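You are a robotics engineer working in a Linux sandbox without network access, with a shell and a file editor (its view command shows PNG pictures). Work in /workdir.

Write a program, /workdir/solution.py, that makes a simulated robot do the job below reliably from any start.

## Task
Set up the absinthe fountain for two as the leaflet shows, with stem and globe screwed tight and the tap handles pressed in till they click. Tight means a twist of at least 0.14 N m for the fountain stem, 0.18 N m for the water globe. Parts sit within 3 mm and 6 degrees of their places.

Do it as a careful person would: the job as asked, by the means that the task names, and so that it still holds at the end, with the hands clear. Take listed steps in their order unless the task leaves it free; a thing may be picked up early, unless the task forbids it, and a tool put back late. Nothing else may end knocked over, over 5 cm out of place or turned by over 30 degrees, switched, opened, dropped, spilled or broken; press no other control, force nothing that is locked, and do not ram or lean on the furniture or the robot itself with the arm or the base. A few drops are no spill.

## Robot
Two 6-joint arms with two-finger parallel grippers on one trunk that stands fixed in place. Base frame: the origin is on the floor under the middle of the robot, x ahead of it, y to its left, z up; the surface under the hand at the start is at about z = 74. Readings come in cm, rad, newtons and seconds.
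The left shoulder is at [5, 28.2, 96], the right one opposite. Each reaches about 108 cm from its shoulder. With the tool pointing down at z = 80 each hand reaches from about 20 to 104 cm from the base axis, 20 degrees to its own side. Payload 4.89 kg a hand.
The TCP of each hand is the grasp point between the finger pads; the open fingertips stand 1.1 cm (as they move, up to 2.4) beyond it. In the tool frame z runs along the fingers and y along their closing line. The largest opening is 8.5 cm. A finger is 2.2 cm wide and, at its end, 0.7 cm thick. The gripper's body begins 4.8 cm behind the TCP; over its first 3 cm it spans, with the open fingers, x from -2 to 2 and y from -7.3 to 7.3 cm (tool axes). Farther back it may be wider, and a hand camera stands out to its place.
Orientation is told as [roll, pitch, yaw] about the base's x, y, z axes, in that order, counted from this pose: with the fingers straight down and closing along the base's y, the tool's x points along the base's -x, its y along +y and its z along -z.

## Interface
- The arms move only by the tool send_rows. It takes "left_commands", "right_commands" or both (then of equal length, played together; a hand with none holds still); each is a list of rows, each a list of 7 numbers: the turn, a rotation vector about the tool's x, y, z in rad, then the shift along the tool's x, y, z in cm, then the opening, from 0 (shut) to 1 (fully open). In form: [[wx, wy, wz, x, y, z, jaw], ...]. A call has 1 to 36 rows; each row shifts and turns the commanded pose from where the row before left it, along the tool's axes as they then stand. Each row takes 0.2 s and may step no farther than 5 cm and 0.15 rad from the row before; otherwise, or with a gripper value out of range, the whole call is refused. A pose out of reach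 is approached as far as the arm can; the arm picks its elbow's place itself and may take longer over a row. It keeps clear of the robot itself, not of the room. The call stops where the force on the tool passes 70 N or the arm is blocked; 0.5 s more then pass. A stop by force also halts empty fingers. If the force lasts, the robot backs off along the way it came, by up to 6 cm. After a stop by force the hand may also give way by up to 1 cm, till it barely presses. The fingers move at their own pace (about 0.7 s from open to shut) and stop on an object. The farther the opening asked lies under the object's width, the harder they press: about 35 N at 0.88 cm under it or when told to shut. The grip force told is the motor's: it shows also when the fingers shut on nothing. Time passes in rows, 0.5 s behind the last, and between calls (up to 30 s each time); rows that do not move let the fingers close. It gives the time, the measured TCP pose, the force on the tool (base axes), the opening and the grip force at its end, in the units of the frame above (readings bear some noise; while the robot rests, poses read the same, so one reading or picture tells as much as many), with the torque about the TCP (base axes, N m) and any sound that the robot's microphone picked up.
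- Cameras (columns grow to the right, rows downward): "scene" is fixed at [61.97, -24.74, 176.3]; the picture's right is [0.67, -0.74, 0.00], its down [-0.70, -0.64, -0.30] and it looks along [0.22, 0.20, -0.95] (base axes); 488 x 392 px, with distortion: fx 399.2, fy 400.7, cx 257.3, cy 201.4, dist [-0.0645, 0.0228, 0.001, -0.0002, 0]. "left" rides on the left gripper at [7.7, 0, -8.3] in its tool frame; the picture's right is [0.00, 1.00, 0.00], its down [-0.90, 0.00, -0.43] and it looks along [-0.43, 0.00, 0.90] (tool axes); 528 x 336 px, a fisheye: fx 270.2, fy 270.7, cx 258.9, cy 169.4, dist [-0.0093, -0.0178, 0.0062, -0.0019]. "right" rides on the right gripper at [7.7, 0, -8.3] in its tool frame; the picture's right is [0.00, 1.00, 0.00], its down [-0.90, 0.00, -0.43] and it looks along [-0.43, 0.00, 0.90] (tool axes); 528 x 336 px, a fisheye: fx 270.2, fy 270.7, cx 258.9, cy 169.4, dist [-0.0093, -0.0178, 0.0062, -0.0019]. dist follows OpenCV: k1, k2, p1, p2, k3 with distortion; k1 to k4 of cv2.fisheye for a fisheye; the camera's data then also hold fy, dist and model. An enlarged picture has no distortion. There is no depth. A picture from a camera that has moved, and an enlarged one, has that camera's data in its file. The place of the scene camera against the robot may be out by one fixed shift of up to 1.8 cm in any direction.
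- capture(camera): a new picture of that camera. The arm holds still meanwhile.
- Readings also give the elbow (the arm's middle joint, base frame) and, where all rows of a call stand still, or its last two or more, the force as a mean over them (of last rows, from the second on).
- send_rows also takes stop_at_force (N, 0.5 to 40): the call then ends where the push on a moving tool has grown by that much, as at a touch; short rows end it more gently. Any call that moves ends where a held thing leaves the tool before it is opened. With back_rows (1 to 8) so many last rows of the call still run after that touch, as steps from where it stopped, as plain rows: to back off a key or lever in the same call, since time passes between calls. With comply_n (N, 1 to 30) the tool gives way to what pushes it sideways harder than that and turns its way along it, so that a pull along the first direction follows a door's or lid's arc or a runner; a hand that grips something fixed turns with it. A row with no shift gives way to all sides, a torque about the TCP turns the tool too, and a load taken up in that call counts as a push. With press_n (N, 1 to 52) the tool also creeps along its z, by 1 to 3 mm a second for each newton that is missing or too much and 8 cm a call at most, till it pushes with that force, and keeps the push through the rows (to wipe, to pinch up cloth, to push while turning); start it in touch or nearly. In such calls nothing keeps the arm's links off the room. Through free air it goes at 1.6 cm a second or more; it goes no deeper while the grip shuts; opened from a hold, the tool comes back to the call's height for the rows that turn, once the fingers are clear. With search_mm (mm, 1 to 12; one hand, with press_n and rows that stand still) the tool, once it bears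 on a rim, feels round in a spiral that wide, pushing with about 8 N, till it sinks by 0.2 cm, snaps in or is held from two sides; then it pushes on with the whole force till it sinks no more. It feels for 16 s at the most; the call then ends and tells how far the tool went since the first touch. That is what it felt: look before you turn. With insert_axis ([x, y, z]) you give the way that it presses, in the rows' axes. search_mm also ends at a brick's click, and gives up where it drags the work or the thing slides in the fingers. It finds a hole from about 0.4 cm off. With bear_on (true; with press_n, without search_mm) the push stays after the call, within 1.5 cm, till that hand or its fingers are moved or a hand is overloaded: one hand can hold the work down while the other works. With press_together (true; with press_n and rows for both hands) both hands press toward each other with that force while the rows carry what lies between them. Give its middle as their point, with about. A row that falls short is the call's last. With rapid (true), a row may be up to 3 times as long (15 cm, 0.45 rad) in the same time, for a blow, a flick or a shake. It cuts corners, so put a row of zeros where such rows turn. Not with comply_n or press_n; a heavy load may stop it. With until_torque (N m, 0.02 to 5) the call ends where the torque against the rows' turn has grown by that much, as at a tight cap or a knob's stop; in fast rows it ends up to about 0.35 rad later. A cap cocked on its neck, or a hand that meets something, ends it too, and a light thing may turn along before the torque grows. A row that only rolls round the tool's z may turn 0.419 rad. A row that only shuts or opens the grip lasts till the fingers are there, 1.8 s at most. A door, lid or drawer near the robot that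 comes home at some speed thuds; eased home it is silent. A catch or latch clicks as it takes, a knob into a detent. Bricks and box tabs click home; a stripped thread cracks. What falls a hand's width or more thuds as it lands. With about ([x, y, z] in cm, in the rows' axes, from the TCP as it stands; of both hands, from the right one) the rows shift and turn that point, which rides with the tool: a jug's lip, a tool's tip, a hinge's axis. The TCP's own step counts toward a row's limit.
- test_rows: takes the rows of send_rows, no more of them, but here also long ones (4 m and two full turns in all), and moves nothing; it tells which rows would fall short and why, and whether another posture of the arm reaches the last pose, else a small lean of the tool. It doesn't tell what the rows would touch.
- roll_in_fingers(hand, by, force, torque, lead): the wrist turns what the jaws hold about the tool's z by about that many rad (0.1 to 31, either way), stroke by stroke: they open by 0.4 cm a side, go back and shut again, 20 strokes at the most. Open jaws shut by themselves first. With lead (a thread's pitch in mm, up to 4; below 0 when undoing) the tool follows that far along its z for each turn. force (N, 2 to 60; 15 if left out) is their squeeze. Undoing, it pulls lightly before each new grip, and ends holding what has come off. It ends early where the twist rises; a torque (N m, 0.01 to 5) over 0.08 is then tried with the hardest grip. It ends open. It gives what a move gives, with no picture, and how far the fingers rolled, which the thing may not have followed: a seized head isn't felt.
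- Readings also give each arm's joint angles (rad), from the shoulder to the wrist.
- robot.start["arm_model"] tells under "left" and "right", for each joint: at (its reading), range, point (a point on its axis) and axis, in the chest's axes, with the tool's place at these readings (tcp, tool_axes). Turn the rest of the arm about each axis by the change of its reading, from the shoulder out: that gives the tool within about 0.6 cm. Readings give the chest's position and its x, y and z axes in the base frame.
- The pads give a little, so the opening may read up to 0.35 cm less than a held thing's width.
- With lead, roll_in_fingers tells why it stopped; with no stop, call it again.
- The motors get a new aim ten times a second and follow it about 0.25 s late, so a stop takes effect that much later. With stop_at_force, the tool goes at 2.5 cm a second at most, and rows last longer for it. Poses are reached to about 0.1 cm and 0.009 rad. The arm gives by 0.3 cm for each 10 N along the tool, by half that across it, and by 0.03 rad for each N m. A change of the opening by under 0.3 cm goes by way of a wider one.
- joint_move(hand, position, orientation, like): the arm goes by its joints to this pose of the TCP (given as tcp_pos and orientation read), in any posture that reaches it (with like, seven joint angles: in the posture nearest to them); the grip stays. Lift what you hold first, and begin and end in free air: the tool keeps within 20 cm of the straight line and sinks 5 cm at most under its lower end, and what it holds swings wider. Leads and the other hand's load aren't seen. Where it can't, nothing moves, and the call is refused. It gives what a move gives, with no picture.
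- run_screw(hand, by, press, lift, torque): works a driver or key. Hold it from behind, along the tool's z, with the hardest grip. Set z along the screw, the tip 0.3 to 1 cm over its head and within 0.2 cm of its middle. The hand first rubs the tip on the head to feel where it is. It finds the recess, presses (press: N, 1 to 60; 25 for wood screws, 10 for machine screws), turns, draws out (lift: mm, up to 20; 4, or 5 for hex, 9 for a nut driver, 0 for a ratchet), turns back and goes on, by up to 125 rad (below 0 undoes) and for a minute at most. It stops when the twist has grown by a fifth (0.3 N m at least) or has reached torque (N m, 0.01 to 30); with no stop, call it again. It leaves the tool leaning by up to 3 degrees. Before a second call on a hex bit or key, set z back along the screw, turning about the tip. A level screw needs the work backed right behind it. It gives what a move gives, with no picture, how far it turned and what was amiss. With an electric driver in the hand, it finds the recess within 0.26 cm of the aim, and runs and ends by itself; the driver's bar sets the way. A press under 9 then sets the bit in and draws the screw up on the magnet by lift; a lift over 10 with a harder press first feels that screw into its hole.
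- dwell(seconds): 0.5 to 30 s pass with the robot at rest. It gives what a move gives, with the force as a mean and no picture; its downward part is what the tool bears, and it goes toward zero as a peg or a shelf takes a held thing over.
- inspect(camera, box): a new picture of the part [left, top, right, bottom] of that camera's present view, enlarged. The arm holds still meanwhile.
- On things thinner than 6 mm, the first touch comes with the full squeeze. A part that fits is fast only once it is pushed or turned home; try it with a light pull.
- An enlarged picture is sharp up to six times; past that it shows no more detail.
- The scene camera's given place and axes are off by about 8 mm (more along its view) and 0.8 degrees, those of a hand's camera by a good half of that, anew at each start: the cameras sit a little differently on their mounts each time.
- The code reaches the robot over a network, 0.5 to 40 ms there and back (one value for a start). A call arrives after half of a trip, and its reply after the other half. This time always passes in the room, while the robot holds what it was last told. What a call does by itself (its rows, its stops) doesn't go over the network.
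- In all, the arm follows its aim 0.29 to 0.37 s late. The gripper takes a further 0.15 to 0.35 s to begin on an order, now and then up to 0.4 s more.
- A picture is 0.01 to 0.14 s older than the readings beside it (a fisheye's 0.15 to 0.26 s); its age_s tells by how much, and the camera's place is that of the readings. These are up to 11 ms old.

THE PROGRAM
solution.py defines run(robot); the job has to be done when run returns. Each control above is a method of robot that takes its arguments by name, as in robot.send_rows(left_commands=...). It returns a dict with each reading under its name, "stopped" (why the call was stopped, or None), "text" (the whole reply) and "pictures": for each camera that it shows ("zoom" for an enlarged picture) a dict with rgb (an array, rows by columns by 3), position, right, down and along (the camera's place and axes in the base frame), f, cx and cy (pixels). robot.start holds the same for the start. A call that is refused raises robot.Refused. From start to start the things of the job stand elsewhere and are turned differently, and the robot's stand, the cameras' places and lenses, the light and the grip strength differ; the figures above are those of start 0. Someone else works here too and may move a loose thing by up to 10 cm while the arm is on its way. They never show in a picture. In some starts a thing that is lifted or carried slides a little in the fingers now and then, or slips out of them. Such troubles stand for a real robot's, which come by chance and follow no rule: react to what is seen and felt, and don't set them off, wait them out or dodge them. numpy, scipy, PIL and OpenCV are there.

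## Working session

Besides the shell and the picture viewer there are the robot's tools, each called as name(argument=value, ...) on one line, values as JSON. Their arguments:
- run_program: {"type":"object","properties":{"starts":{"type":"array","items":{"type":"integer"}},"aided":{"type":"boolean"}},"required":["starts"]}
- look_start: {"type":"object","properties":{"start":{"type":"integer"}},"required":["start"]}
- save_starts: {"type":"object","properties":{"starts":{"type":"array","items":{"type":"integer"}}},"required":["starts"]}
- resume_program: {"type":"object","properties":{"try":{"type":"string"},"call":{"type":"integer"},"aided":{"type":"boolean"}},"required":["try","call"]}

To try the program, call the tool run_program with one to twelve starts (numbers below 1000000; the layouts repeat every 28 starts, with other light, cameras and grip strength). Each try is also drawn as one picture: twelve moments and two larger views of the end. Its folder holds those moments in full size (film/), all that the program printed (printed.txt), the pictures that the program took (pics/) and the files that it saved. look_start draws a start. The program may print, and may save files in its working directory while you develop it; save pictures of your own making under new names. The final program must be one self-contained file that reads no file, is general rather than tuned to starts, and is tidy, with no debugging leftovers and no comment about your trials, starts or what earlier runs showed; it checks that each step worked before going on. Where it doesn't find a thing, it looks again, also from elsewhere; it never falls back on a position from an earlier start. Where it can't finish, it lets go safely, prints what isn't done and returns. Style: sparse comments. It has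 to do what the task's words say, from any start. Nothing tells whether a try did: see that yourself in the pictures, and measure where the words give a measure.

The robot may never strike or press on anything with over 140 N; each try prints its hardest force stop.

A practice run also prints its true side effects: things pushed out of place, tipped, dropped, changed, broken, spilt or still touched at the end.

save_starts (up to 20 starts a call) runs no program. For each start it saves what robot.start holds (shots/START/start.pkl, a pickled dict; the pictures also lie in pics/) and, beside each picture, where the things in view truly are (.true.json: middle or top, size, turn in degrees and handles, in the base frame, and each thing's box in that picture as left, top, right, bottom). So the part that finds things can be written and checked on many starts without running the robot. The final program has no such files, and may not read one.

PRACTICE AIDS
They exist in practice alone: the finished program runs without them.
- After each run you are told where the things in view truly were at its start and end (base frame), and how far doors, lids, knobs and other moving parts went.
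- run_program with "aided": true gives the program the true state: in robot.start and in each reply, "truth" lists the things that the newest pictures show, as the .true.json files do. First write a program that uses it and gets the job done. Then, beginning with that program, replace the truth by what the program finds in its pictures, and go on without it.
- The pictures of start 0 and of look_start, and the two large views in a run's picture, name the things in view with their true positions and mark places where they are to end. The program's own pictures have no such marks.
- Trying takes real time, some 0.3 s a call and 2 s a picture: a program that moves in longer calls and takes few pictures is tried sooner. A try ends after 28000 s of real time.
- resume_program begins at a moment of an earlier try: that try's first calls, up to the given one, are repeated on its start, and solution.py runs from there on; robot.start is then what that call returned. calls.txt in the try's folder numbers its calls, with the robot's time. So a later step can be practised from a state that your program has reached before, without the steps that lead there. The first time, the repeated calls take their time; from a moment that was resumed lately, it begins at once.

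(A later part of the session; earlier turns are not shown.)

run_program(starts=[94,84,101,51,52,53])

```text
start 94: the program ran to its end; ended at 1347 s after 669 calls; force stops 0; side effects: none; picture: runs/038_start94/film.png
truly, at the start (base frame, cm): fountain base middle [83.0, -2.0, 76.6], turned -90.0 degrees; tap crossbar middle [61.3, 5.8, 75.1], turned 87.0 degrees; ice basket middle [67.3, -13.4, 75.9], turned 163.0 degrees; fountain lid middle [95.4, -1.2, 76.0], turned -6.0 degrees; absinthe glass middle [84.9, -29.7, 79.3], turned -134.0 degrees; slotted spoon middle [68.0, -33.4, 75.3], turned -98.0 degrees; sugar cube middle [60.1, -11.3, 74.8], turned -155.0 degrees; absinthe glass middle [95.4, -13.3, 79.3], turned -97.0 degrees; slotted spoon middle [74.8, -34.4, 75.3], turned -98.0 degrees; sugar cube middle [84.3, -39.1, 74.8], turned 112.0 degrees; fountain stem middle [78.0, 26.4, 84.3], turned 6.0 degrees; tap handle middle [70.1, 9.5, 75.9], turned 155.0 degrees; tap handle middle [72.3, -5.0, 75.9], turned 13.0 degrees; water globe middle [105.9, 30.3, 79.0], turned -141.0 degrees; drying block middle [63.8, 26.0, 75.0], turned -90.0 degrees; spoon rest middle [71.4, -34.1, 74.6], turned -98.0 degrees
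truly, at the end (base frame, cm): fountain base middle [83.0, -1.9, 76.6], turned -90.0 degrees; tap crossbar middle [83.0, -1.9, 94.1], turned 89.0 degrees; ice basket middle [83.0, -2.0, 107.7], turned 111.0 degrees; fountain lid middle [82.9, -2.1, 110.9], turned -15.0 degrees; absinthe glass middle [83.1, 7.8, 81.1], turned -165.0 degrees; slotted spoon middle [80.5, 7.9, 86.5], turned 179.0 degrees; sugar cube middle [82.9, -11.6, 87.4], turned -89.0 degrees; absinthe glass middle [83.0, -11.6, 81.1], turned -96.0 degrees; slotted spoon middle [80.3, -11.6, 86.5], turned 179.0 degrees; sugar cube middle [83.3, 7.8, 87.4], turned 89.0 degrees; fountain stem middle [83.0, -1.9, 87.2], turned 7.0 degrees; tap handle middle [83.1, 4.5, 95.5], turned 91.0 degrees; tap handle middle [82.9, -8.3, 95.5], turned 88.0 degrees; water globe middle [83.0, -1.9, 102.0], turned -93.0 degrees; back bar lamp switch rocker middle [67.0, 58.5, 119.3], turned to 7.0 degrees (shut -7.0, open 7.0)
truly, parts that move: back bar lamp switch rocker turns from -7 (shut) to 7 (open) degrees: 7 at the start, 7 to 7 on the way, 7 at the end
At the sugar: the sugar slipped out of the fingers
The fountain is set up.

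start 84: the program ran to its end; ended at 1423 s after 696 calls; force stops 0; side effects: none; picture: runs/038_start84/film.png
truly, at the start (base frame, cm): fountain base middle [83.0, -2.0, 76.6], turned -90.0 degrees; tap crossbar middle [62.5, 8.3, 75.1], turned 103.0 degrees; ice basket middle [95.4, -0.9, 75.9], turned -173.0 degrees; fountain lid middle [71.1, -4.8, 76.0], turned -88.0 degrees; absinthe glass middle [93.4, -17.3, 79.3], turned 88.0 degrees; slotted spoon middle [71.4, -32.5, 75.3], turned -87.0 degrees; sugar cube middle [98.2, -33.9, 74.8], turned 70.0 degrees; absinthe glass middle [62.3, -15.8, 79.3], turned -172.0 degrees; slotted spoon middle [78.2, -32.2, 75.3], turned -87.0 degrees; sugar cube middle [63.5, -7.7, 74.8], turned -81.0 degrees; fountain stem middle [73.1, 21.3, 84.3], turned 2.0 degrees; tap handle middle [74.6, 5.7, 75.9], turned -15.0 degrees; tap handle middle [68.8, 36.3, 75.9], turned 16.0 degrees; water globe middle [97.1, 23.8, 79.3], turned 93.0 degrees; drying block middle [63.8, 26.0, 75.0], turned -90.0 degrees; spoon rest middle [74.8, -32.6, 74.6], turned -87.0 degrees
truly, at the end (base frame, cm): fountain base middle [83.0, -1.9, 76.6], turned -90.0 degrees; tap crossbar middle [83.0, -1.9, 94.1], turned 90.0 degrees; ice basket middle [82.9, -1.9, 107.7], turned -172.0 degrees; fountain lid middle [82.8, -1.9, 110.9], turned -57.0 degrees; absinthe glass middle [83.0, 7.9, 81.1], turned 24.0 degrees; slotted spoon middle [80.3, -11.6, 86.5], turned 180.0 degrees; sugar cube middle [83.0, -11.5, 87.4], turned -179.0 degrees; absinthe glass middle [83.0, -11.6, 81.1], turned -156.0 degrees; slotted spoon middle [80.3, 7.9, 86.5], turned -180.0 degrees; sugar cube middle [83.0, 7.8, 87.4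], turned 180.0 degrees; fountain stem middle [83.0, -1.9, 87.2], turned 37.0 degrees; tap handle middle [83.0, 4.5, 95.5], turned -90.0 degrees; tap handle middle [83.0, -8.3, 95.5], turned -89.0 degrees; water globe middle [83.0, -1.9, 102.0], turned 27.0 degrees; back bar lamp switch rocker middle [67.0, 58.5, 119.3], turned to 7.0 degrees (shut -7.0, open 7.0)
truly, parts that move: back bar lamp switch rocker turns from -7 (shut) to 7 (open) degrees: 7 at the start, 7 to 7 on the way, 7 at the end
At the globe: the globe is no longer where it was seen
The fountain is set up.

start 101: the program ran to its end; ended at 1443 s after 687 calls; force stops 0; side effects: none; picture: runs/038_start101/film.png
truly, at the start (base frame, cm): fountain base middle [83.0, 3.0, 76.6], turned -90.0 degrees; tap crossbar middle [66.3, 9.8, 75.1], turned -51.0 degrees; ice basket middle [62.6, -5.2, 75.9], turned 125.0 degrees; fountain lid middle [72.2, -7.8, 76.0], turned -8.0 degrees; absinthe glass middle [92.2, -28.3, 79.3], turned 18.0 degrees; slotted spoon middle [65.8, -23.9, 75.3], turned -101.0 degrees; sugar cube middle [91.3, -19.1, 74.8], turned 128.0 degrees; absinthe glass middle [82.8, -23.6, 79.3], turned -50.0 degrees; slotted spoon middle [72.5, -25.1, 75.3], turned -101.0 degrees; sugar cube middle [92.3, 0.0, 74.8], turned -136.0 degrees; fountain stem middle [77.1, 29.4, 84.3], turned 11.0 degrees; tap handle middle [66.9, 47.3, 75.9], turned -166.0 degrees; tap handle middle [74.3, 40.7, 75.9], turned 162.0 degrees; water globe middle [102.9, 28.1, 79.0], turned 97.0 degrees; drying block middle [63.8, 31.0, 75.0], turned -90.0 degrees; spoon rest middle [69.1, -24.8, 74.6], turned -101.0 degrees
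truly, at the end (base frame, cm): fountain base middle [83.0, 3.0, 76.6], turned -90.0 degrees; tap crossbar middle [83.0, 2.9, 94.1], turned -91.0 degrees; ice basket middle [83.0, 3.0, 107.7], turned 72.0 degrees; fountain lid middle [82.9, 3.0, 110.9], turned -41.0 degrees; absinthe glass middle [83.2, 12.7, 81.1], turned 5.0 degrees; slotted spoon middle [80.5, 12.7, 86.5], turned 180.0 degrees; sugar cube middle [82.9, -6.6, 87.4], turned 179.0 degrees; absinthe glass middle [83.0, -6.7, 81.1], turned 12.0 degrees; slotted spoon middle [80.3, -6.6, 86.5], turned 180.0 degrees; sugar cube middle [83.2, 12.6, 87.4], turned -2.0 degrees; fountain stem middle [83.0, 3.0, 87.2], turned 27.0 degrees; tap handle middle [83.1, 9.3, 95.5], turned 90.0 degrees; tap handle middle [82.9, -3.5, 95.5], turned 88.0 degrees; water globe middle [83.0, 3.0, 102.0], turned -161.0 degrees
At the globe: the globe is no longer where it was seen
The fountain is set up.

start 51: the program ran to its end; ended at 1509 s after 762 calls; force stops 0; side effects: none; picture: runs/038_start51/film.png
truly, at the start (base frame, cm): fountain base middle [84.2, -2.5, 76.6], turned -86.0 degrees; tap crossbar middle [71.3, 1.6, 75.1], turned -93.0 degrees; ice basket middle [62.5, -10.7, 75.9], turned 59.0 degrees; fountain lid middle [96.2, 4.0, 76.0], turned 109.0 degrees; absinthe glass middle [84.6, -26.3, 79.3], turned 122.0 degrees; slotted spoon middle [68.2, -24.2, 75.3], turned -107.0 degrees; sugar cube middle [75.4, -40.3, 74.8], turned 0.0 degrees; absinthe glass middle [94.6, -40.0, 79.3], turned 0.0 degrees; slotted spoon middle [74.7, -26.1, 75.3], turned -107.0 degrees; sugar cube middle [59.7, -26.7, 74.8], turned -118.0 degrees; fountain stem middle [81.8, 26.5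, 84.3], turned -19.0 degrees; tap handle middle [61.8, 12.4, 75.9], turned 121.0 degrees; tap handle middle [68.7, 39.9, 75.9], turned 56.0 degrees; water globe middle [96.0, 24.6, 81.9], turned 21.0 degrees; drying block middle [63.8, 26.0, 75.0], turned -90.0 degrees; spoon rest middle [71.4, -25.4, 74.6], turned -107.0 degrees
truly, at the end (base frame, cm): fountain base middle [84.2, -2.6, 76.6], turned -86.0 degrees; tap crossbar middle [84.3, -2.7, 94.1], turned -87.0 degrees; ice basket middle [84.2, -2.6, 107.7], turned 50.0 degrees; fountain lid middle [84.1, -2.6, 110.9], turned 100.0 degrees; absinthe glass middle [84.8, -12.2, 81.1], turned 155.0 degrees; slotted spoon middle [80.9, 7.0, 86.5], turned -176.0 degrees; sugar cube middle [83.5, 7.3, 87.4], turned 3.0 degrees; absinthe glass middle [83.6, 7.2, 81.1], turned -20.0 degrees; slotted spoon middle [82.2, -12.4, 86.5], turned -177.0 degrees; sugar cube middle [84.8, -12.3, 87.4], turned 5.0 degrees; fountain stem middle [84.2, -2.6, 87.2], turned 21.0 degrees; tap handle middle [84.6, -9.1, 95.5], turned -86.0 degrees; tap handle middle [83.9, 3.7, 95.5], turned -88.0 degrees; water globe middle [84.2, -2.6, 102.0], turned 63.0 degrees; back bar lamp switch rocker middle [67.0, 58.5, 119.3], turned to 7.0 degrees (shut -7.0, open 7.0)
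truly, parts that move: back bar lamp switch rocker turns from -7 (shut) to 7 (open) degrees: 7 at the start, 7 to 7 on the way, 7 at the end
At the handle: the handle slipped out of the fingers
At the globe: the globe slipped out of the fingers
The fountain is set up.

start 52: the program ran to its end; ended at 1744 s after 900 calls; force stops 0; side effects: none; picture: runs/038_start52/film.png
truly, at the start (base frame, cm): fountain base middle [88.0, 3.0, 76.6], turned -90.0 degrees; tap crossbar middle [71.0, 10.2, 75.1], turned -92.0 degrees; ice basket middle [96.1, -22.0, 75.9], turned 108.0 degrees; fountain lid middle [74.0, -6.4, 76.0], turned -11.0 degrees; absinthe glass middle [100.4, 13.6, 79.3], turned 172.0 degrees; slotted spoon middle [69.8, -19.6, 75.3], turned -81.0 degrees; sugar cube middle [76.2, -28.7, 74.8], turned 173.0 degrees; absinthe glass middle [92.8, -32.2, 79.3], turned 19.0 degrees; slotted spoon middle [76.6, -18.6, 75.3], turned -81.0 degrees; sugar cube middle [77.0, 14.9, 74.8], turned 98.0 degrees; fountain stem middle [82.0, 31.4, 84.3], turned -5.0 degrees; tap handle middle [63.6, 31.5, 75.9], turned 67.0 degrees; tap handle middle [90.9, 45.8, 75.9], turned -14.0 degrees; water globe middle [100.5, 44.9, 79.0], turned -163.0 degrees; drying block middle [68.8, 31.0, 75.0], turned -90.0 degrees; spoon rest middle [73.2, -19.3, 74.6], turned -81.0 degrees
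truly, at the end (base frame, cm): fountain base middle [88.1, 3.0, 76.6], turned -90.0 degrees; tap crossbar middle [88.1, 3.0, 94.1], turned -90.0 degrees; ice basket middle [88.2, 3.0, 107.7], turned 176.0 degrees; fountain lid middle [88.2, 3.0, 110.9], turned -41.0 degrees; absinthe glass middle [88.1, -6.8, 81.1], turned -128.0 degrees; slotted spoon middle [85.5, 12.8, 86.5], turned 180.0 degrees; sugar cube middle [88.3, 12.6, 87.4], turned 88.0 degrees; absinthe glass middle [88.2, 12.8, 81.1], turned -36.0 degrees; slotted spoon middle [85.5, -6.6, 86.5], turned 179.0 degrees; sugar cube middle [88.2, -6.6, 87.4], turned -180.0 degrees; fountain stem middle [88.1, 3.0, 87.2], turned 10.0 degrees; tap handle middle [88.1, 9.4, 95.5], turned -91.0 degrees; tap handle middle [88.1, -3.4, 95.5], turned -91.0 degrees; water globe middle [88.1, 3.0, 102.0], turned 165.0 degrees
truly, parts that move: back bar lamp switch rocker turns from -7 (shut) to 7 (open) degrees: 7 at the start, 7 to 7 on the way, 7 at the end
At the glass: the glass is no longer where it was seen
The fountain is set up.

start 53: the program ran to its end; ended at 1311 s after 652 calls; force stops 0; side effects: none; picture: runs/038_start53/film.png
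truly, at the start (base frame, cm): fountain base middle [84.1, 16.5, 76.6], turned -88.0 degrees; tap crossbar middle [62.4, 29.1, 75.1], turned 103.0 degrees; ice basket middle [62.5, 10.4, 75.9], turned -87.0 degrees; fountain lid middle [92.1, -17.2, 76.0], turned -92.0 degrees; absinthe glass middle [86.1, -6.9, 79.3], turned 117.0 degrees; slotted spoon middle [61.5, -4.8, 75.3], turned -83.0 degrees; sugar cube middle [72.2, 7.0, 74.8], turned 176.0 degrees; absinthe glass middle [77.2, -17.3, 79.3], turned 36.0 degrees; slotted spoon middle [68.3, -4.0, 75.3], turned -83.0 degrees; sugar cube middle [94.1, 12.5, 74.8], turned -82.0 degrees; fountain stem middle [84.9, 44.9, 84.3], turned 18.0 degrees; tap handle middle [70.0, 23.5, 75.9], turned 70.0 degrees; tap handle middle [74.8, 15.7, 75.9], turned -43.0 degrees; water globe middle [96.5, 63.2, 79.0], turned 175.0 degrees; drying block middle [63.8, 46.0, 75.0], turned -90.0 degrees; spoon rest middle [64.9, -4.7, 74.6], turned -83.0 degrees
truly, at the end (base frame, cm): fountain base middle [83.9, 16.5, 76.6], turned -89.0 degrees; tap crossbar middle [83.9, 16.4, 94.1], turned -89.0 degrees; ice basket middle [84.0, 16.5, 107.7], turned -158.0 degrees; fountain lid middle [84.0, 16.5, 110.9], turned -117.0 degrees; absinthe glass middle [84.2, 6.8, 81.1], turned 138.0 degrees; slotted spoon middle [81.0, 26.2, 86.5], turned -179.0 degrees; sugar cube middle [83.7, 26.2, 87.4], turned 90.0 degrees; absinthe glass middle [83.7, 26.2, 81.1], turned -11.0 degrees; slotted spoon middle [81.6, 6.7, 86.5], turned -179.0 degrees; sugar cube middle [84.2, 6.8, 87.4], turned -88.0 degrees; fountain stem middle [83.9, 16.5, 87.2], turned 42.0 degrees; tap handle middle [83.8, 22.8, 95.5], turned -89.0 degrees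; tap handle middle [84.0, 10.0, 95.5], turned -88.0 degrees; water globe middle [83.9, 16.5, 102.0], turned 104.0 degrees
The fountain is set up.
```

```bash
cd /workdir; cat tools/st.py; python tools/st.py <<'E'
94: fountain base middle [83.0, -1.9, 76.6], turned -90.0 degrees; tap crossbar middle [83.0, -1.9, 94.1], turned 89.0 degrees; ice basket middle [83.0, -2.0, 107.7], turned 111.0 degrees; fountain lid middle [82.9, -2.1, 110.9], turned -15.0 degrees; absinthe glass middle [83.1, 7.8, 81.1], turned -165.0 degrees; slotted spoon middle [80.5, 7.9, 86.5], turned 179.0 degrees; sugar cube middle [82.9, -11.6, 87.4], turned -89.0 degrees; absinthe glass middle [83.0, -11.6, 81.1], turned -96.0 degrees; slotted spoon middle [80.3, -11.6, 86.5], turned 179.0 degrees; sugar cube middle [83.3, 7.8, 87.4], turned 89.0 degrees; fountain stem middle [83.0, -1.9, 87.2], turned 7.0 degrees; tap handle middle [83.1, 4.5, 95.5], turned 91.0 degrees; tap handle middle [82.9, -8.3, 95.5], turned 88.0 degrees; water globe middle [83.0, -1.9, 102.0], turned -93.0 degrees
84: fountain base middle [83.0, -1.9, 76.6], turned -90.0 degrees; tap crossbar middle [83.0, -1.9, 94.1], turned 90.0 degrees; ice basket middle [82.9, -1.9, 107.7], turned -172.0 degrees; fountain lid middle [82.8, -1.9, 110.9], turned -57.0 degrees; absinthe glass middle [83.0, 7.9, 81.1], turned 24.0 degrees; slotted spoon middle [80.3, -11.6, 86.5], turned 180.0 degrees; sugar cube middle [83.0, -11.5, 87.4], turned -179.0 degrees; absinthe glass middle [83.0, -11.6, 81.1], turned -156.0 degrees; slotted spoon middle [80.3, 7.9, 86.5], turned -180.0 degrees; sugar cube middle [83.0, 7.8, 87.4], turned 180.0 degrees; fountain stem middle [83.0, -1.9, 87.2], turned 37.0 degrees; tap handle middle [83.0, 4.5,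 95.5], turned -90.0 degrees; tap handle middle [83.0, -8.3, 95.5], turned -89.0 degrees; water globe middle [83.0, -1.9, 102.0], turned 27.0 degrees
101: fountain base middle [83.0, 3.0, 76.6], turned -90.0 degrees; tap crossbar middle [83.0, 2.9, 94.1], turned -91.0 degrees; ice basket middle [83.0, 3.0, 107.7], turned 72.0 degrees; fountain lid middle [82.9, 3.0, 110.9], turned -41.0 degrees; absinthe glass middle [83.2, 12.7, 81.1], turned 5.0 degrees; slotted spoon middle [80.5, 12.7, 86.5], turned 180.0 degrees; sugar cube middle [82.9, -6.6, 87.4], turned 179.0 degrees; absinthe glass middle [83.0, -6.7, 81.1], turned 12.0 degrees; slotted spoon middle [80.3, -6.6, 86.5], turned 180.0 degrees; sugar cube middle [83.2, 12.6, 87.4], turned -2.0 degrees; fountain stem middle [83.0, 3.0, 87.2], turned 27.0 degrees; tap handle middle [83.1, 9.3, 95.5], turned 90.0 degrees; tap handle middle [82.9, -3.5, 95.5], turned 88.0 degrees; water globe middle [83.0, 3.0, 102.0], turned -161.0 degrees
51: fountain base middle [84.2, -2.6, 76.6], turned -86.0 degrees; tap crossbar middle [84.3, -2.7, 94.1], turned -87.0 degrees; ice basket middle [84.2, -2.6, 107.7], turned 50.0 degrees; fountain lid middle [84.1, -2.6, 110.9], turned 100.0 degrees; absinthe glass middle [84.8, -12.2, 81.1], turned 155.0 degrees; slotted spoon middle [80.9, 7.0, 86.5], turned -176.0 degrees; sugar cube middle [83.5, 7.3, 87.4], turned 3.0 degrees; absinthe glass middle [83.6, 7.2, 81.1], turned -20.0 degrees; slotted spoon middle [82.2, -12.4, 86.5], turned -177.0 degrees; sugar cube middle [84.8, -12.3, 87.4], turned 5.0 degrees; fountain stem middle [84.2, -2.6, 87.2], turned 21.0 degrees; tap handle middle [84.6, -9.1, 95.5], turned -86.0 degrees; tap handle middle [83.9, 3.7, 95.5], turned -88.0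 degrees; water globe middle [84.2, -2.6, 102.0], turned 63.0 degrees
52: fountain base middle [88.1, 3.0, 76.6], turned -90.0 degrees; tap crossbar middle [88.1, 3.0, 94.1], turned -90.0 degrees; ice basket middle [88.2, 3.0, 107.7], turned 176.0 degrees; fountain lid middle [88.2, 3.0, 110.9], turned -41.0 degrees; absinthe glass middle [88.1, -6.8, 81.1], turned -128.0 degrees; slotted spoon middle [85.5, 12.8, 86.5], turned 180.0 degrees; sugar cube middle [88.3, 12.6, 87.4], turned 88.0 degrees; absinthe glass middle [88.2, 12.8, 81.1], turned -36.0 degrees; slotted spoon middle [85.5, -6.6, 86.5], turned 179.0 degrees; sugar cube middle [88.2, -6.6, 87.4], turned -180.0 degrees; fountain stem middle [88.1, 3.0, 87.2], turned 10.0 degrees; tap handle middle [88.1, 9.4, 95.5], turned -91.0 degrees; tap handle middle [88.1, -3.4, 95.5], turned -91.0 degrees; water globe middle [88.1, 3.0, 102.0], turned 165.0 degrees
53: fountain base middle [83.9, 16.5, 76.6], turned -89.0 degrees; tap crossbar middle [83.9, 16.4, 94.1], turned -89.0 degrees; ice basket middle [84.0, 16.5, 107.7], turned -158.0 degrees; fountain lid middle [84.0, 16.5, 110.9], turned -117.0 degrees; absinthe glass middle [84.2, 6.8, 81.1], turned 138.0 degrees; slotted spoon middle [81.0, 26.2, 86.5], turned -179.0 degrees; sugar cube middle [83.7, 26.2, 87.4], turned 90.0 degrees; absinthe glass middle [83.7, 26.2, 81.1], turned -11.0 degrees; slotted spoon middle [81.6, 6.7, 86.5], turned -179.0 degrees; sugar cube middle [84.2, 6.8, 87.4], turned -88.0 degrees; fountain stem middle [83.9, 16.5, 87.2], turned 42.0 degrees; tap handle middle [83.8, 22.8, 95.5], turned -89.0 degrees; tap handle middle [84.0, 10.0, 95.5], turned -88.0 degrees; water globe middle [83.9, 16.5, 102.0], turned 104.0 degrees
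E
cat /tmp/calls.py; ls runs/038_start94
```

```text
"""st.py < text: scores lines 'NAME: fountain base middle [..], turned ..; ...' against the leaflet."""
import re,sys
sys.path.insert(0,'/workdir/tools')
from score import report
cols=[]
for line in sys.stdin:
    if 'middle' not in line: continue
    name,rest=line.split(':',1)
    T=[dict(name=m[1].strip(),centre=[float(x) for x in m[2].split(',')],yaw=float(m[3]),tilt=0) for m in re.finditer(r'([a-z ]+) middle \[([^\]]+)\], turned (-?[\d.]+)',rest)]
    r=report(T); cols.append([name]+r+['(not in view)']*(13-len(r)))
for k in range(0,len(cols),4):
    for row in zip(*cols[k:k+4]): print('  '.join(r.ljust(37) for r in row))
94                                     84                                     101                                    51                                   
stem    0.00  0.00  0.00 |0.00    0 0  stem    0.00  0.00  0.00 |0.00    0 0  stem    0.00  0.00  0.00 |0.00    0 0  stem    0.00  0.00  0.00 |0.00    0 0
crossb  0.00  0.00  0.00 |0.00   -1 0  crossb  0.00  0.00  0.00 |0.00    0 0  crossb  0.10 -0.00  0.00 |0.10   -1 0  crossb  0.11  0.09  0.00 |0.14   -1 0
handle  0.00  0.10  0.00 |0.10    1 0  handle  0.00  0.00  0.00 |0.00    0 0  handle  0.10  0.10  0.00 |0.14    0 0  handle  0.09  0.14  0.00 |0.17   -2 0
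handle  0.00 -0.10  0.00 |0.10   -2 0  handle  0.00 -0.00  0.00 |0.00    1 0  handle  0.10 -0.10  0.00 |0.14   -2 0  handle  0.11 -0.05  0.00 |0.12    0 0
globe   0.00  0.00  0.00 |0.00    0 0  globe   0.00  0.00  0.00 |0.00    0 0  globe   0.00  0.00  0.00 |0.00    0 0  globe   0.00  0.00  0.00 |0.00    0 0
basket  0.10 -0.00  0.00 |0.10    0 0  basket -0.00 -0.10  0.00 |0.10    0 0  basket  0.00  0.00  0.00 |0.00    0 0  basket  0.00  0.00  0.00 |0.00    0 0
lid     0.20 -0.10  0.00 |0.22    0 0  lid    -0.00 -0.20  0.00 |0.20    0 0  lid    -0.00 -0.10  0.00 |0.10    0 0  lid    -0.01 -0.10  0.00 |0.10    0 0
glass   0.00  0.10  0.00 |0.10    0 0  glass  -0.10  0.00  0.00 |0.10    0 0  glass   0.00  0.20  0.00 |0.20    0 0  glass  -0.12  0.09  0.00 |0.15    0 0
glass   0.00 -0.00  0.00 |0.00    0 0  glass   0.00 -0.00  0.00 |0.00    0 0  glass   0.00 -0.00  0.00 |0.00    0 0  glass  -0.08 -0.07  0.00 |0.11    0 0
spoon  -0.10  0.15  0.00 |0.18   -1 0  spoon  -0.10 -0.05  0.00 |0.11    0 0  spoon   0.00  0.15  0.00 |0.15    0 0  spoon  -0.11  0.03  0.00 |0.11    0 0
spoon   0.00 -0.05  0.00 |0.05   -1 0  spoon   0.00 -0.05  0.00 |0.05    0 0  spoon  -0.10 -0.05  0.00 |0.11    0 0  spoon  -0.06 -0.03  0.00 |0.07   -1 0
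cube    0.00  0.30  0.00 |0.30!  -1 0  cube    0.00  0.00  0.00 |0.00    0 0  cube    0.10  0.20  0.00 |0.22   -2 0  cube   -0.22 -0.01  0.00 |0.22   -1 0
cube    0.00 -0.10  0.00 |0.10    1 0  cube   -0.10 -0.00  0.00 |0.10    1 0  cube   -0.10 -0.10  0.00 |0.14   -1 0  cube    0.02 -0.08  0.00 |0.08    1 0
52                                     53                                   
stem    0.00  0.00  0.00 |0.00    0 0  stem    0.00  0.00  0.00 |0.00    0 0
crossb  0.00  0.00  0.00 |0.00    0 0  crossb  0.10 -0.00  0.00 |0.10    0 0
handle  0.00  0.00  0.00 |0.00   -1 0  handle  0.10  0.01  0.00 |0.10    0 0
handle  0.00 -0.00  0.00 |0.00   -1 0  handle  0.10 -0.01  0.00 |0.10    1 0
globe   0.00  0.00  0.00 |0.00    0 0  globe   0.00  0.00  0.00 |0.00    0 0
basket  0.00  0.10  0.00 |0.10    0 0  basket  0.00  0.10  0.00 |0.10    0 0
lid     0.00  0.10  0.00 |0.10    0 0  lid     0.00  0.10  0.00 |0.10    0 0
glass  -0.10  0.10  0.00 |0.14    0 0  glass  -0.00 -0.03  0.00 |0.03    0 0
glass   0.10 -0.00  0.00 |0.10    0 0  glass   0.00  0.13  0.00 |0.13    0 0
spoon  -0.10  0.05  0.00 |0.11    0 0  spoon  -0.05 -0.08  0.00 |0.09    0 0
spoon  -0.10  0.05  0.00 |0.11   -1 0  spoon   0.06  0.18  0.00 |0.19    0 0
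cube    0.10  0.20  0.00 |0.22   -2 0  cube   -0.00 -0.03  0.00 |0.03   -1 0
cube   -0.10  0.10  0.00 |0.14    0 0  cube    0.00  0.13  0.00 |0.13    1 0
import sys
L=[l.split() for l in open(f'/workdir/runs/{sys.argv[1]}/calls.txt')]
a,b=int(sys.argv[2]),int(sys.argv[3])
prev=0;out=[]
for l in L:
    n,t,name=int(l[0]),float(l[1]),l[3]
    if a<=n<=b: out.append(f"{n}:{name[0]}{t-prev:.1f}")
    prev=t
    if n%20==0 and out: print(f'{t:.0f}',' '.join(out)); out=[]
print(' '.join(out))
calls.txt
film
film.png
pics
printed.txt
solution.py
```

View /workdir/runs/038_start94/film.png

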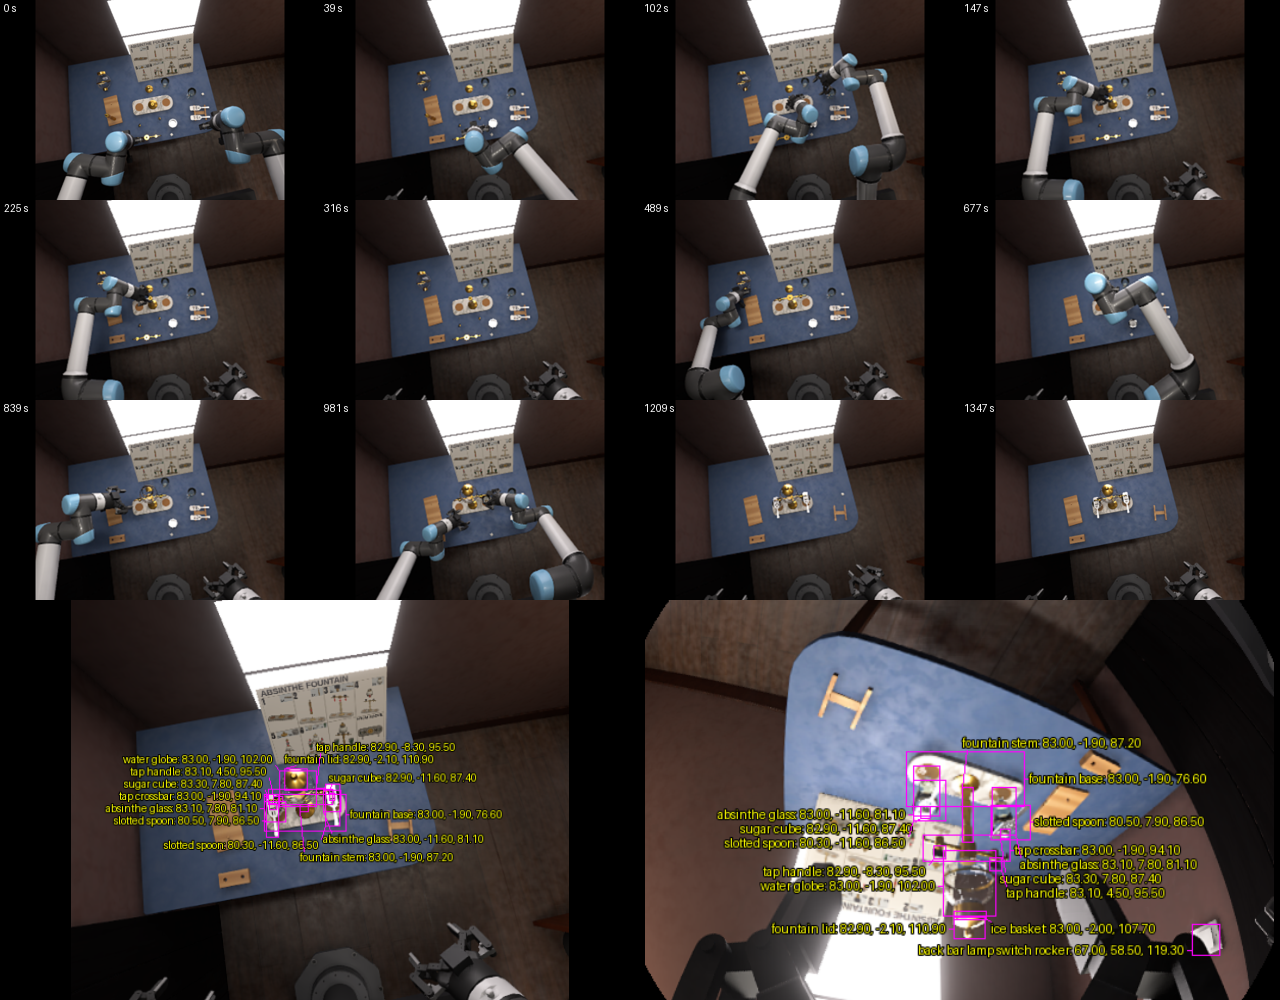

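```bash
cd /workdir; nproc; for d in runs/038_*; do echo $d $(ls -tr --time-style=+%T -l $d/pics | awk 'NR==2{print $6} END{print $6}') $(stat -c %y $d/film.png | cut -c12-19); done; python /tmp/calls.py 038_start94 560 669; ls runs/038_start94/pics | grep png | tail -70 | tr '\n' ' '; cat tools/mont.py
```

```text
2
runs/038_start101 00:00:00 00:00:00 00:00:00
runs/038_start51 00:00:00 00:00:00 00:00:00
runs/038_start52 00:00:00 00:00:00 00:00:00
runs/038_start53 00:00:00 00:00:00 00:00:00
runs/038_start84 00:00:00 00:00:00 00:00:00
runs/038_start94 00:00:00 00:00:00 00:00:00
1164 560:s1.7
1196 561:c0.0 562:c0.0 563:i0.0 564:i0.0 565:s5.2 566:i0.0 567:s3.9 568:s1.3 569:s1.3 570:s2.4 571:s6.4 572:s4.2 573:i0.0 574:i0.1 575:s1.7 576:i0.0 577:i0.0 578:s1.8 579:s1.9 580:s1.2
1237 581:s3.9 582:i0.0 583:i0.0 584:s4.4 585:s4.7 586:s1.6 587:c0.0 588:c0.0 589:i0.0 590:i0.0 591:s6.7 592:i0.0 593:s3.9 594:s1.3 595:s1.3 596:s2.4 597:s3.3 598:d1.2 599:s4.8 600:s1.9
1289 601:c0.0 602:c0.0 603:i0.0 604:i0.0 605:s4.7 606:c0.0 607:s4.9 608:c0.0 609:s5.3 610:s5.0 611:c0.0 612:s4.2 613:c0.0 614:s6.0 615:s5.2 616:i0.0 617:s4.5 618:i0.0 619:s5.5 620:s6.9
1330 621:i0.0 622:s3.9 623:s1.3 624:s1.2 625:s2.5 626:s8.4 627:s6.6 628:s3.5 629:i0.0 630:i0.0 631:s2.2 632:s1.3 633:i0.0 634:i0.0 635:s2.1 636:s2.1 637:s1.3 638:s3.8 639:i0.0 640:i0.0
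1346 641:s3.6 642:s7.1 643:s1.7 644:i0.0 645:i0.0 646:i0.3 647:i0.0 648:i0.1 649:i0.1 650:i0.4 651:i0.0 652:i0.8 653:i0.0 654:i0.5 655:i0.1 656:i0.5 657:i0.0 658:i0.2 659:i0.0 660:i0.9
661:i0.0 662:i0.8 663:i0.1 664:i0.2 665:i0.0 666:i0.3 667:i0.0 668:i0.2 669:i0.0
585_left.png 586_right.png 587_zoom.png 588_zoom.png 590_zoom.png 597_zoom.png 598_zoom.png 604_zoom.png 605_zoom.png 611_zoom.png 612_zoom.png 616_left.png 617_right.png 618_zoom.png 619_zoom.png 621_zoom.png 628_zoom.png 629_zoom.png 631_zoom.png 632_zoom.png 637_zoom.png 638_zoom.png 643_left.png 644_right.png 645_zoom.png 646_zoom.png 648_zoom.png 657_left.png 658_right.png 659_zoom.png 660_zoom.png 662_right.png 664_right.png 667_left.png 669_left.png 673_zoom.png 675_zoom.png 678_zoom.png 686_zoom.png 687_zoom.png 690_zoom.png 691_zoom.png 696_zoom.png 697_zoom.png 702_zoom.png 703_zoom.png 704_zoom.png 705_zoom.png 706_zoom.png 707_zoom.png 708_zoom.png 709_zoom.png 710_zoom.png 711_zoom.png 712_zoom.png 713_zoom.png 714_zoom.png 715_zoom.png 716_zoom.png 717_zoom.png 718_zoom.png 719_zoom.png 720_zoom.png 721_zoom.png 722_zoom.png 723_zoom.png 724_zoom.png 725_zoom.png 726_zoom.png 727_zoom.png import sys
from PIL import Image
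def mont(files, out, cols=2, scale=1.0):
    ims=[Image.open(f).convert('RGB') if isinstance(f,str) else f for f in files]
    ims=[i.resize((int(i.width*scale),int(i.height*scale)),Image.LANCZOS) if scale!=1 else i for i in ims]
    w=max(i.width for i in ims);h=max(i.height for i in ims)
    rows=(len(ims)+cols-1)//cols
    M=Image.new('RGB',(w*cols,h*rows))
    for k,i in enumerate(ims): M.paste(i,((k%cols)*w,(k//cols)*h))
    M.save(out)
if __name__=='__main__':
    mont(sys.argv[4:],sys.argv[1],int(sys.argv[2]),float(sys.argv[3]))
```

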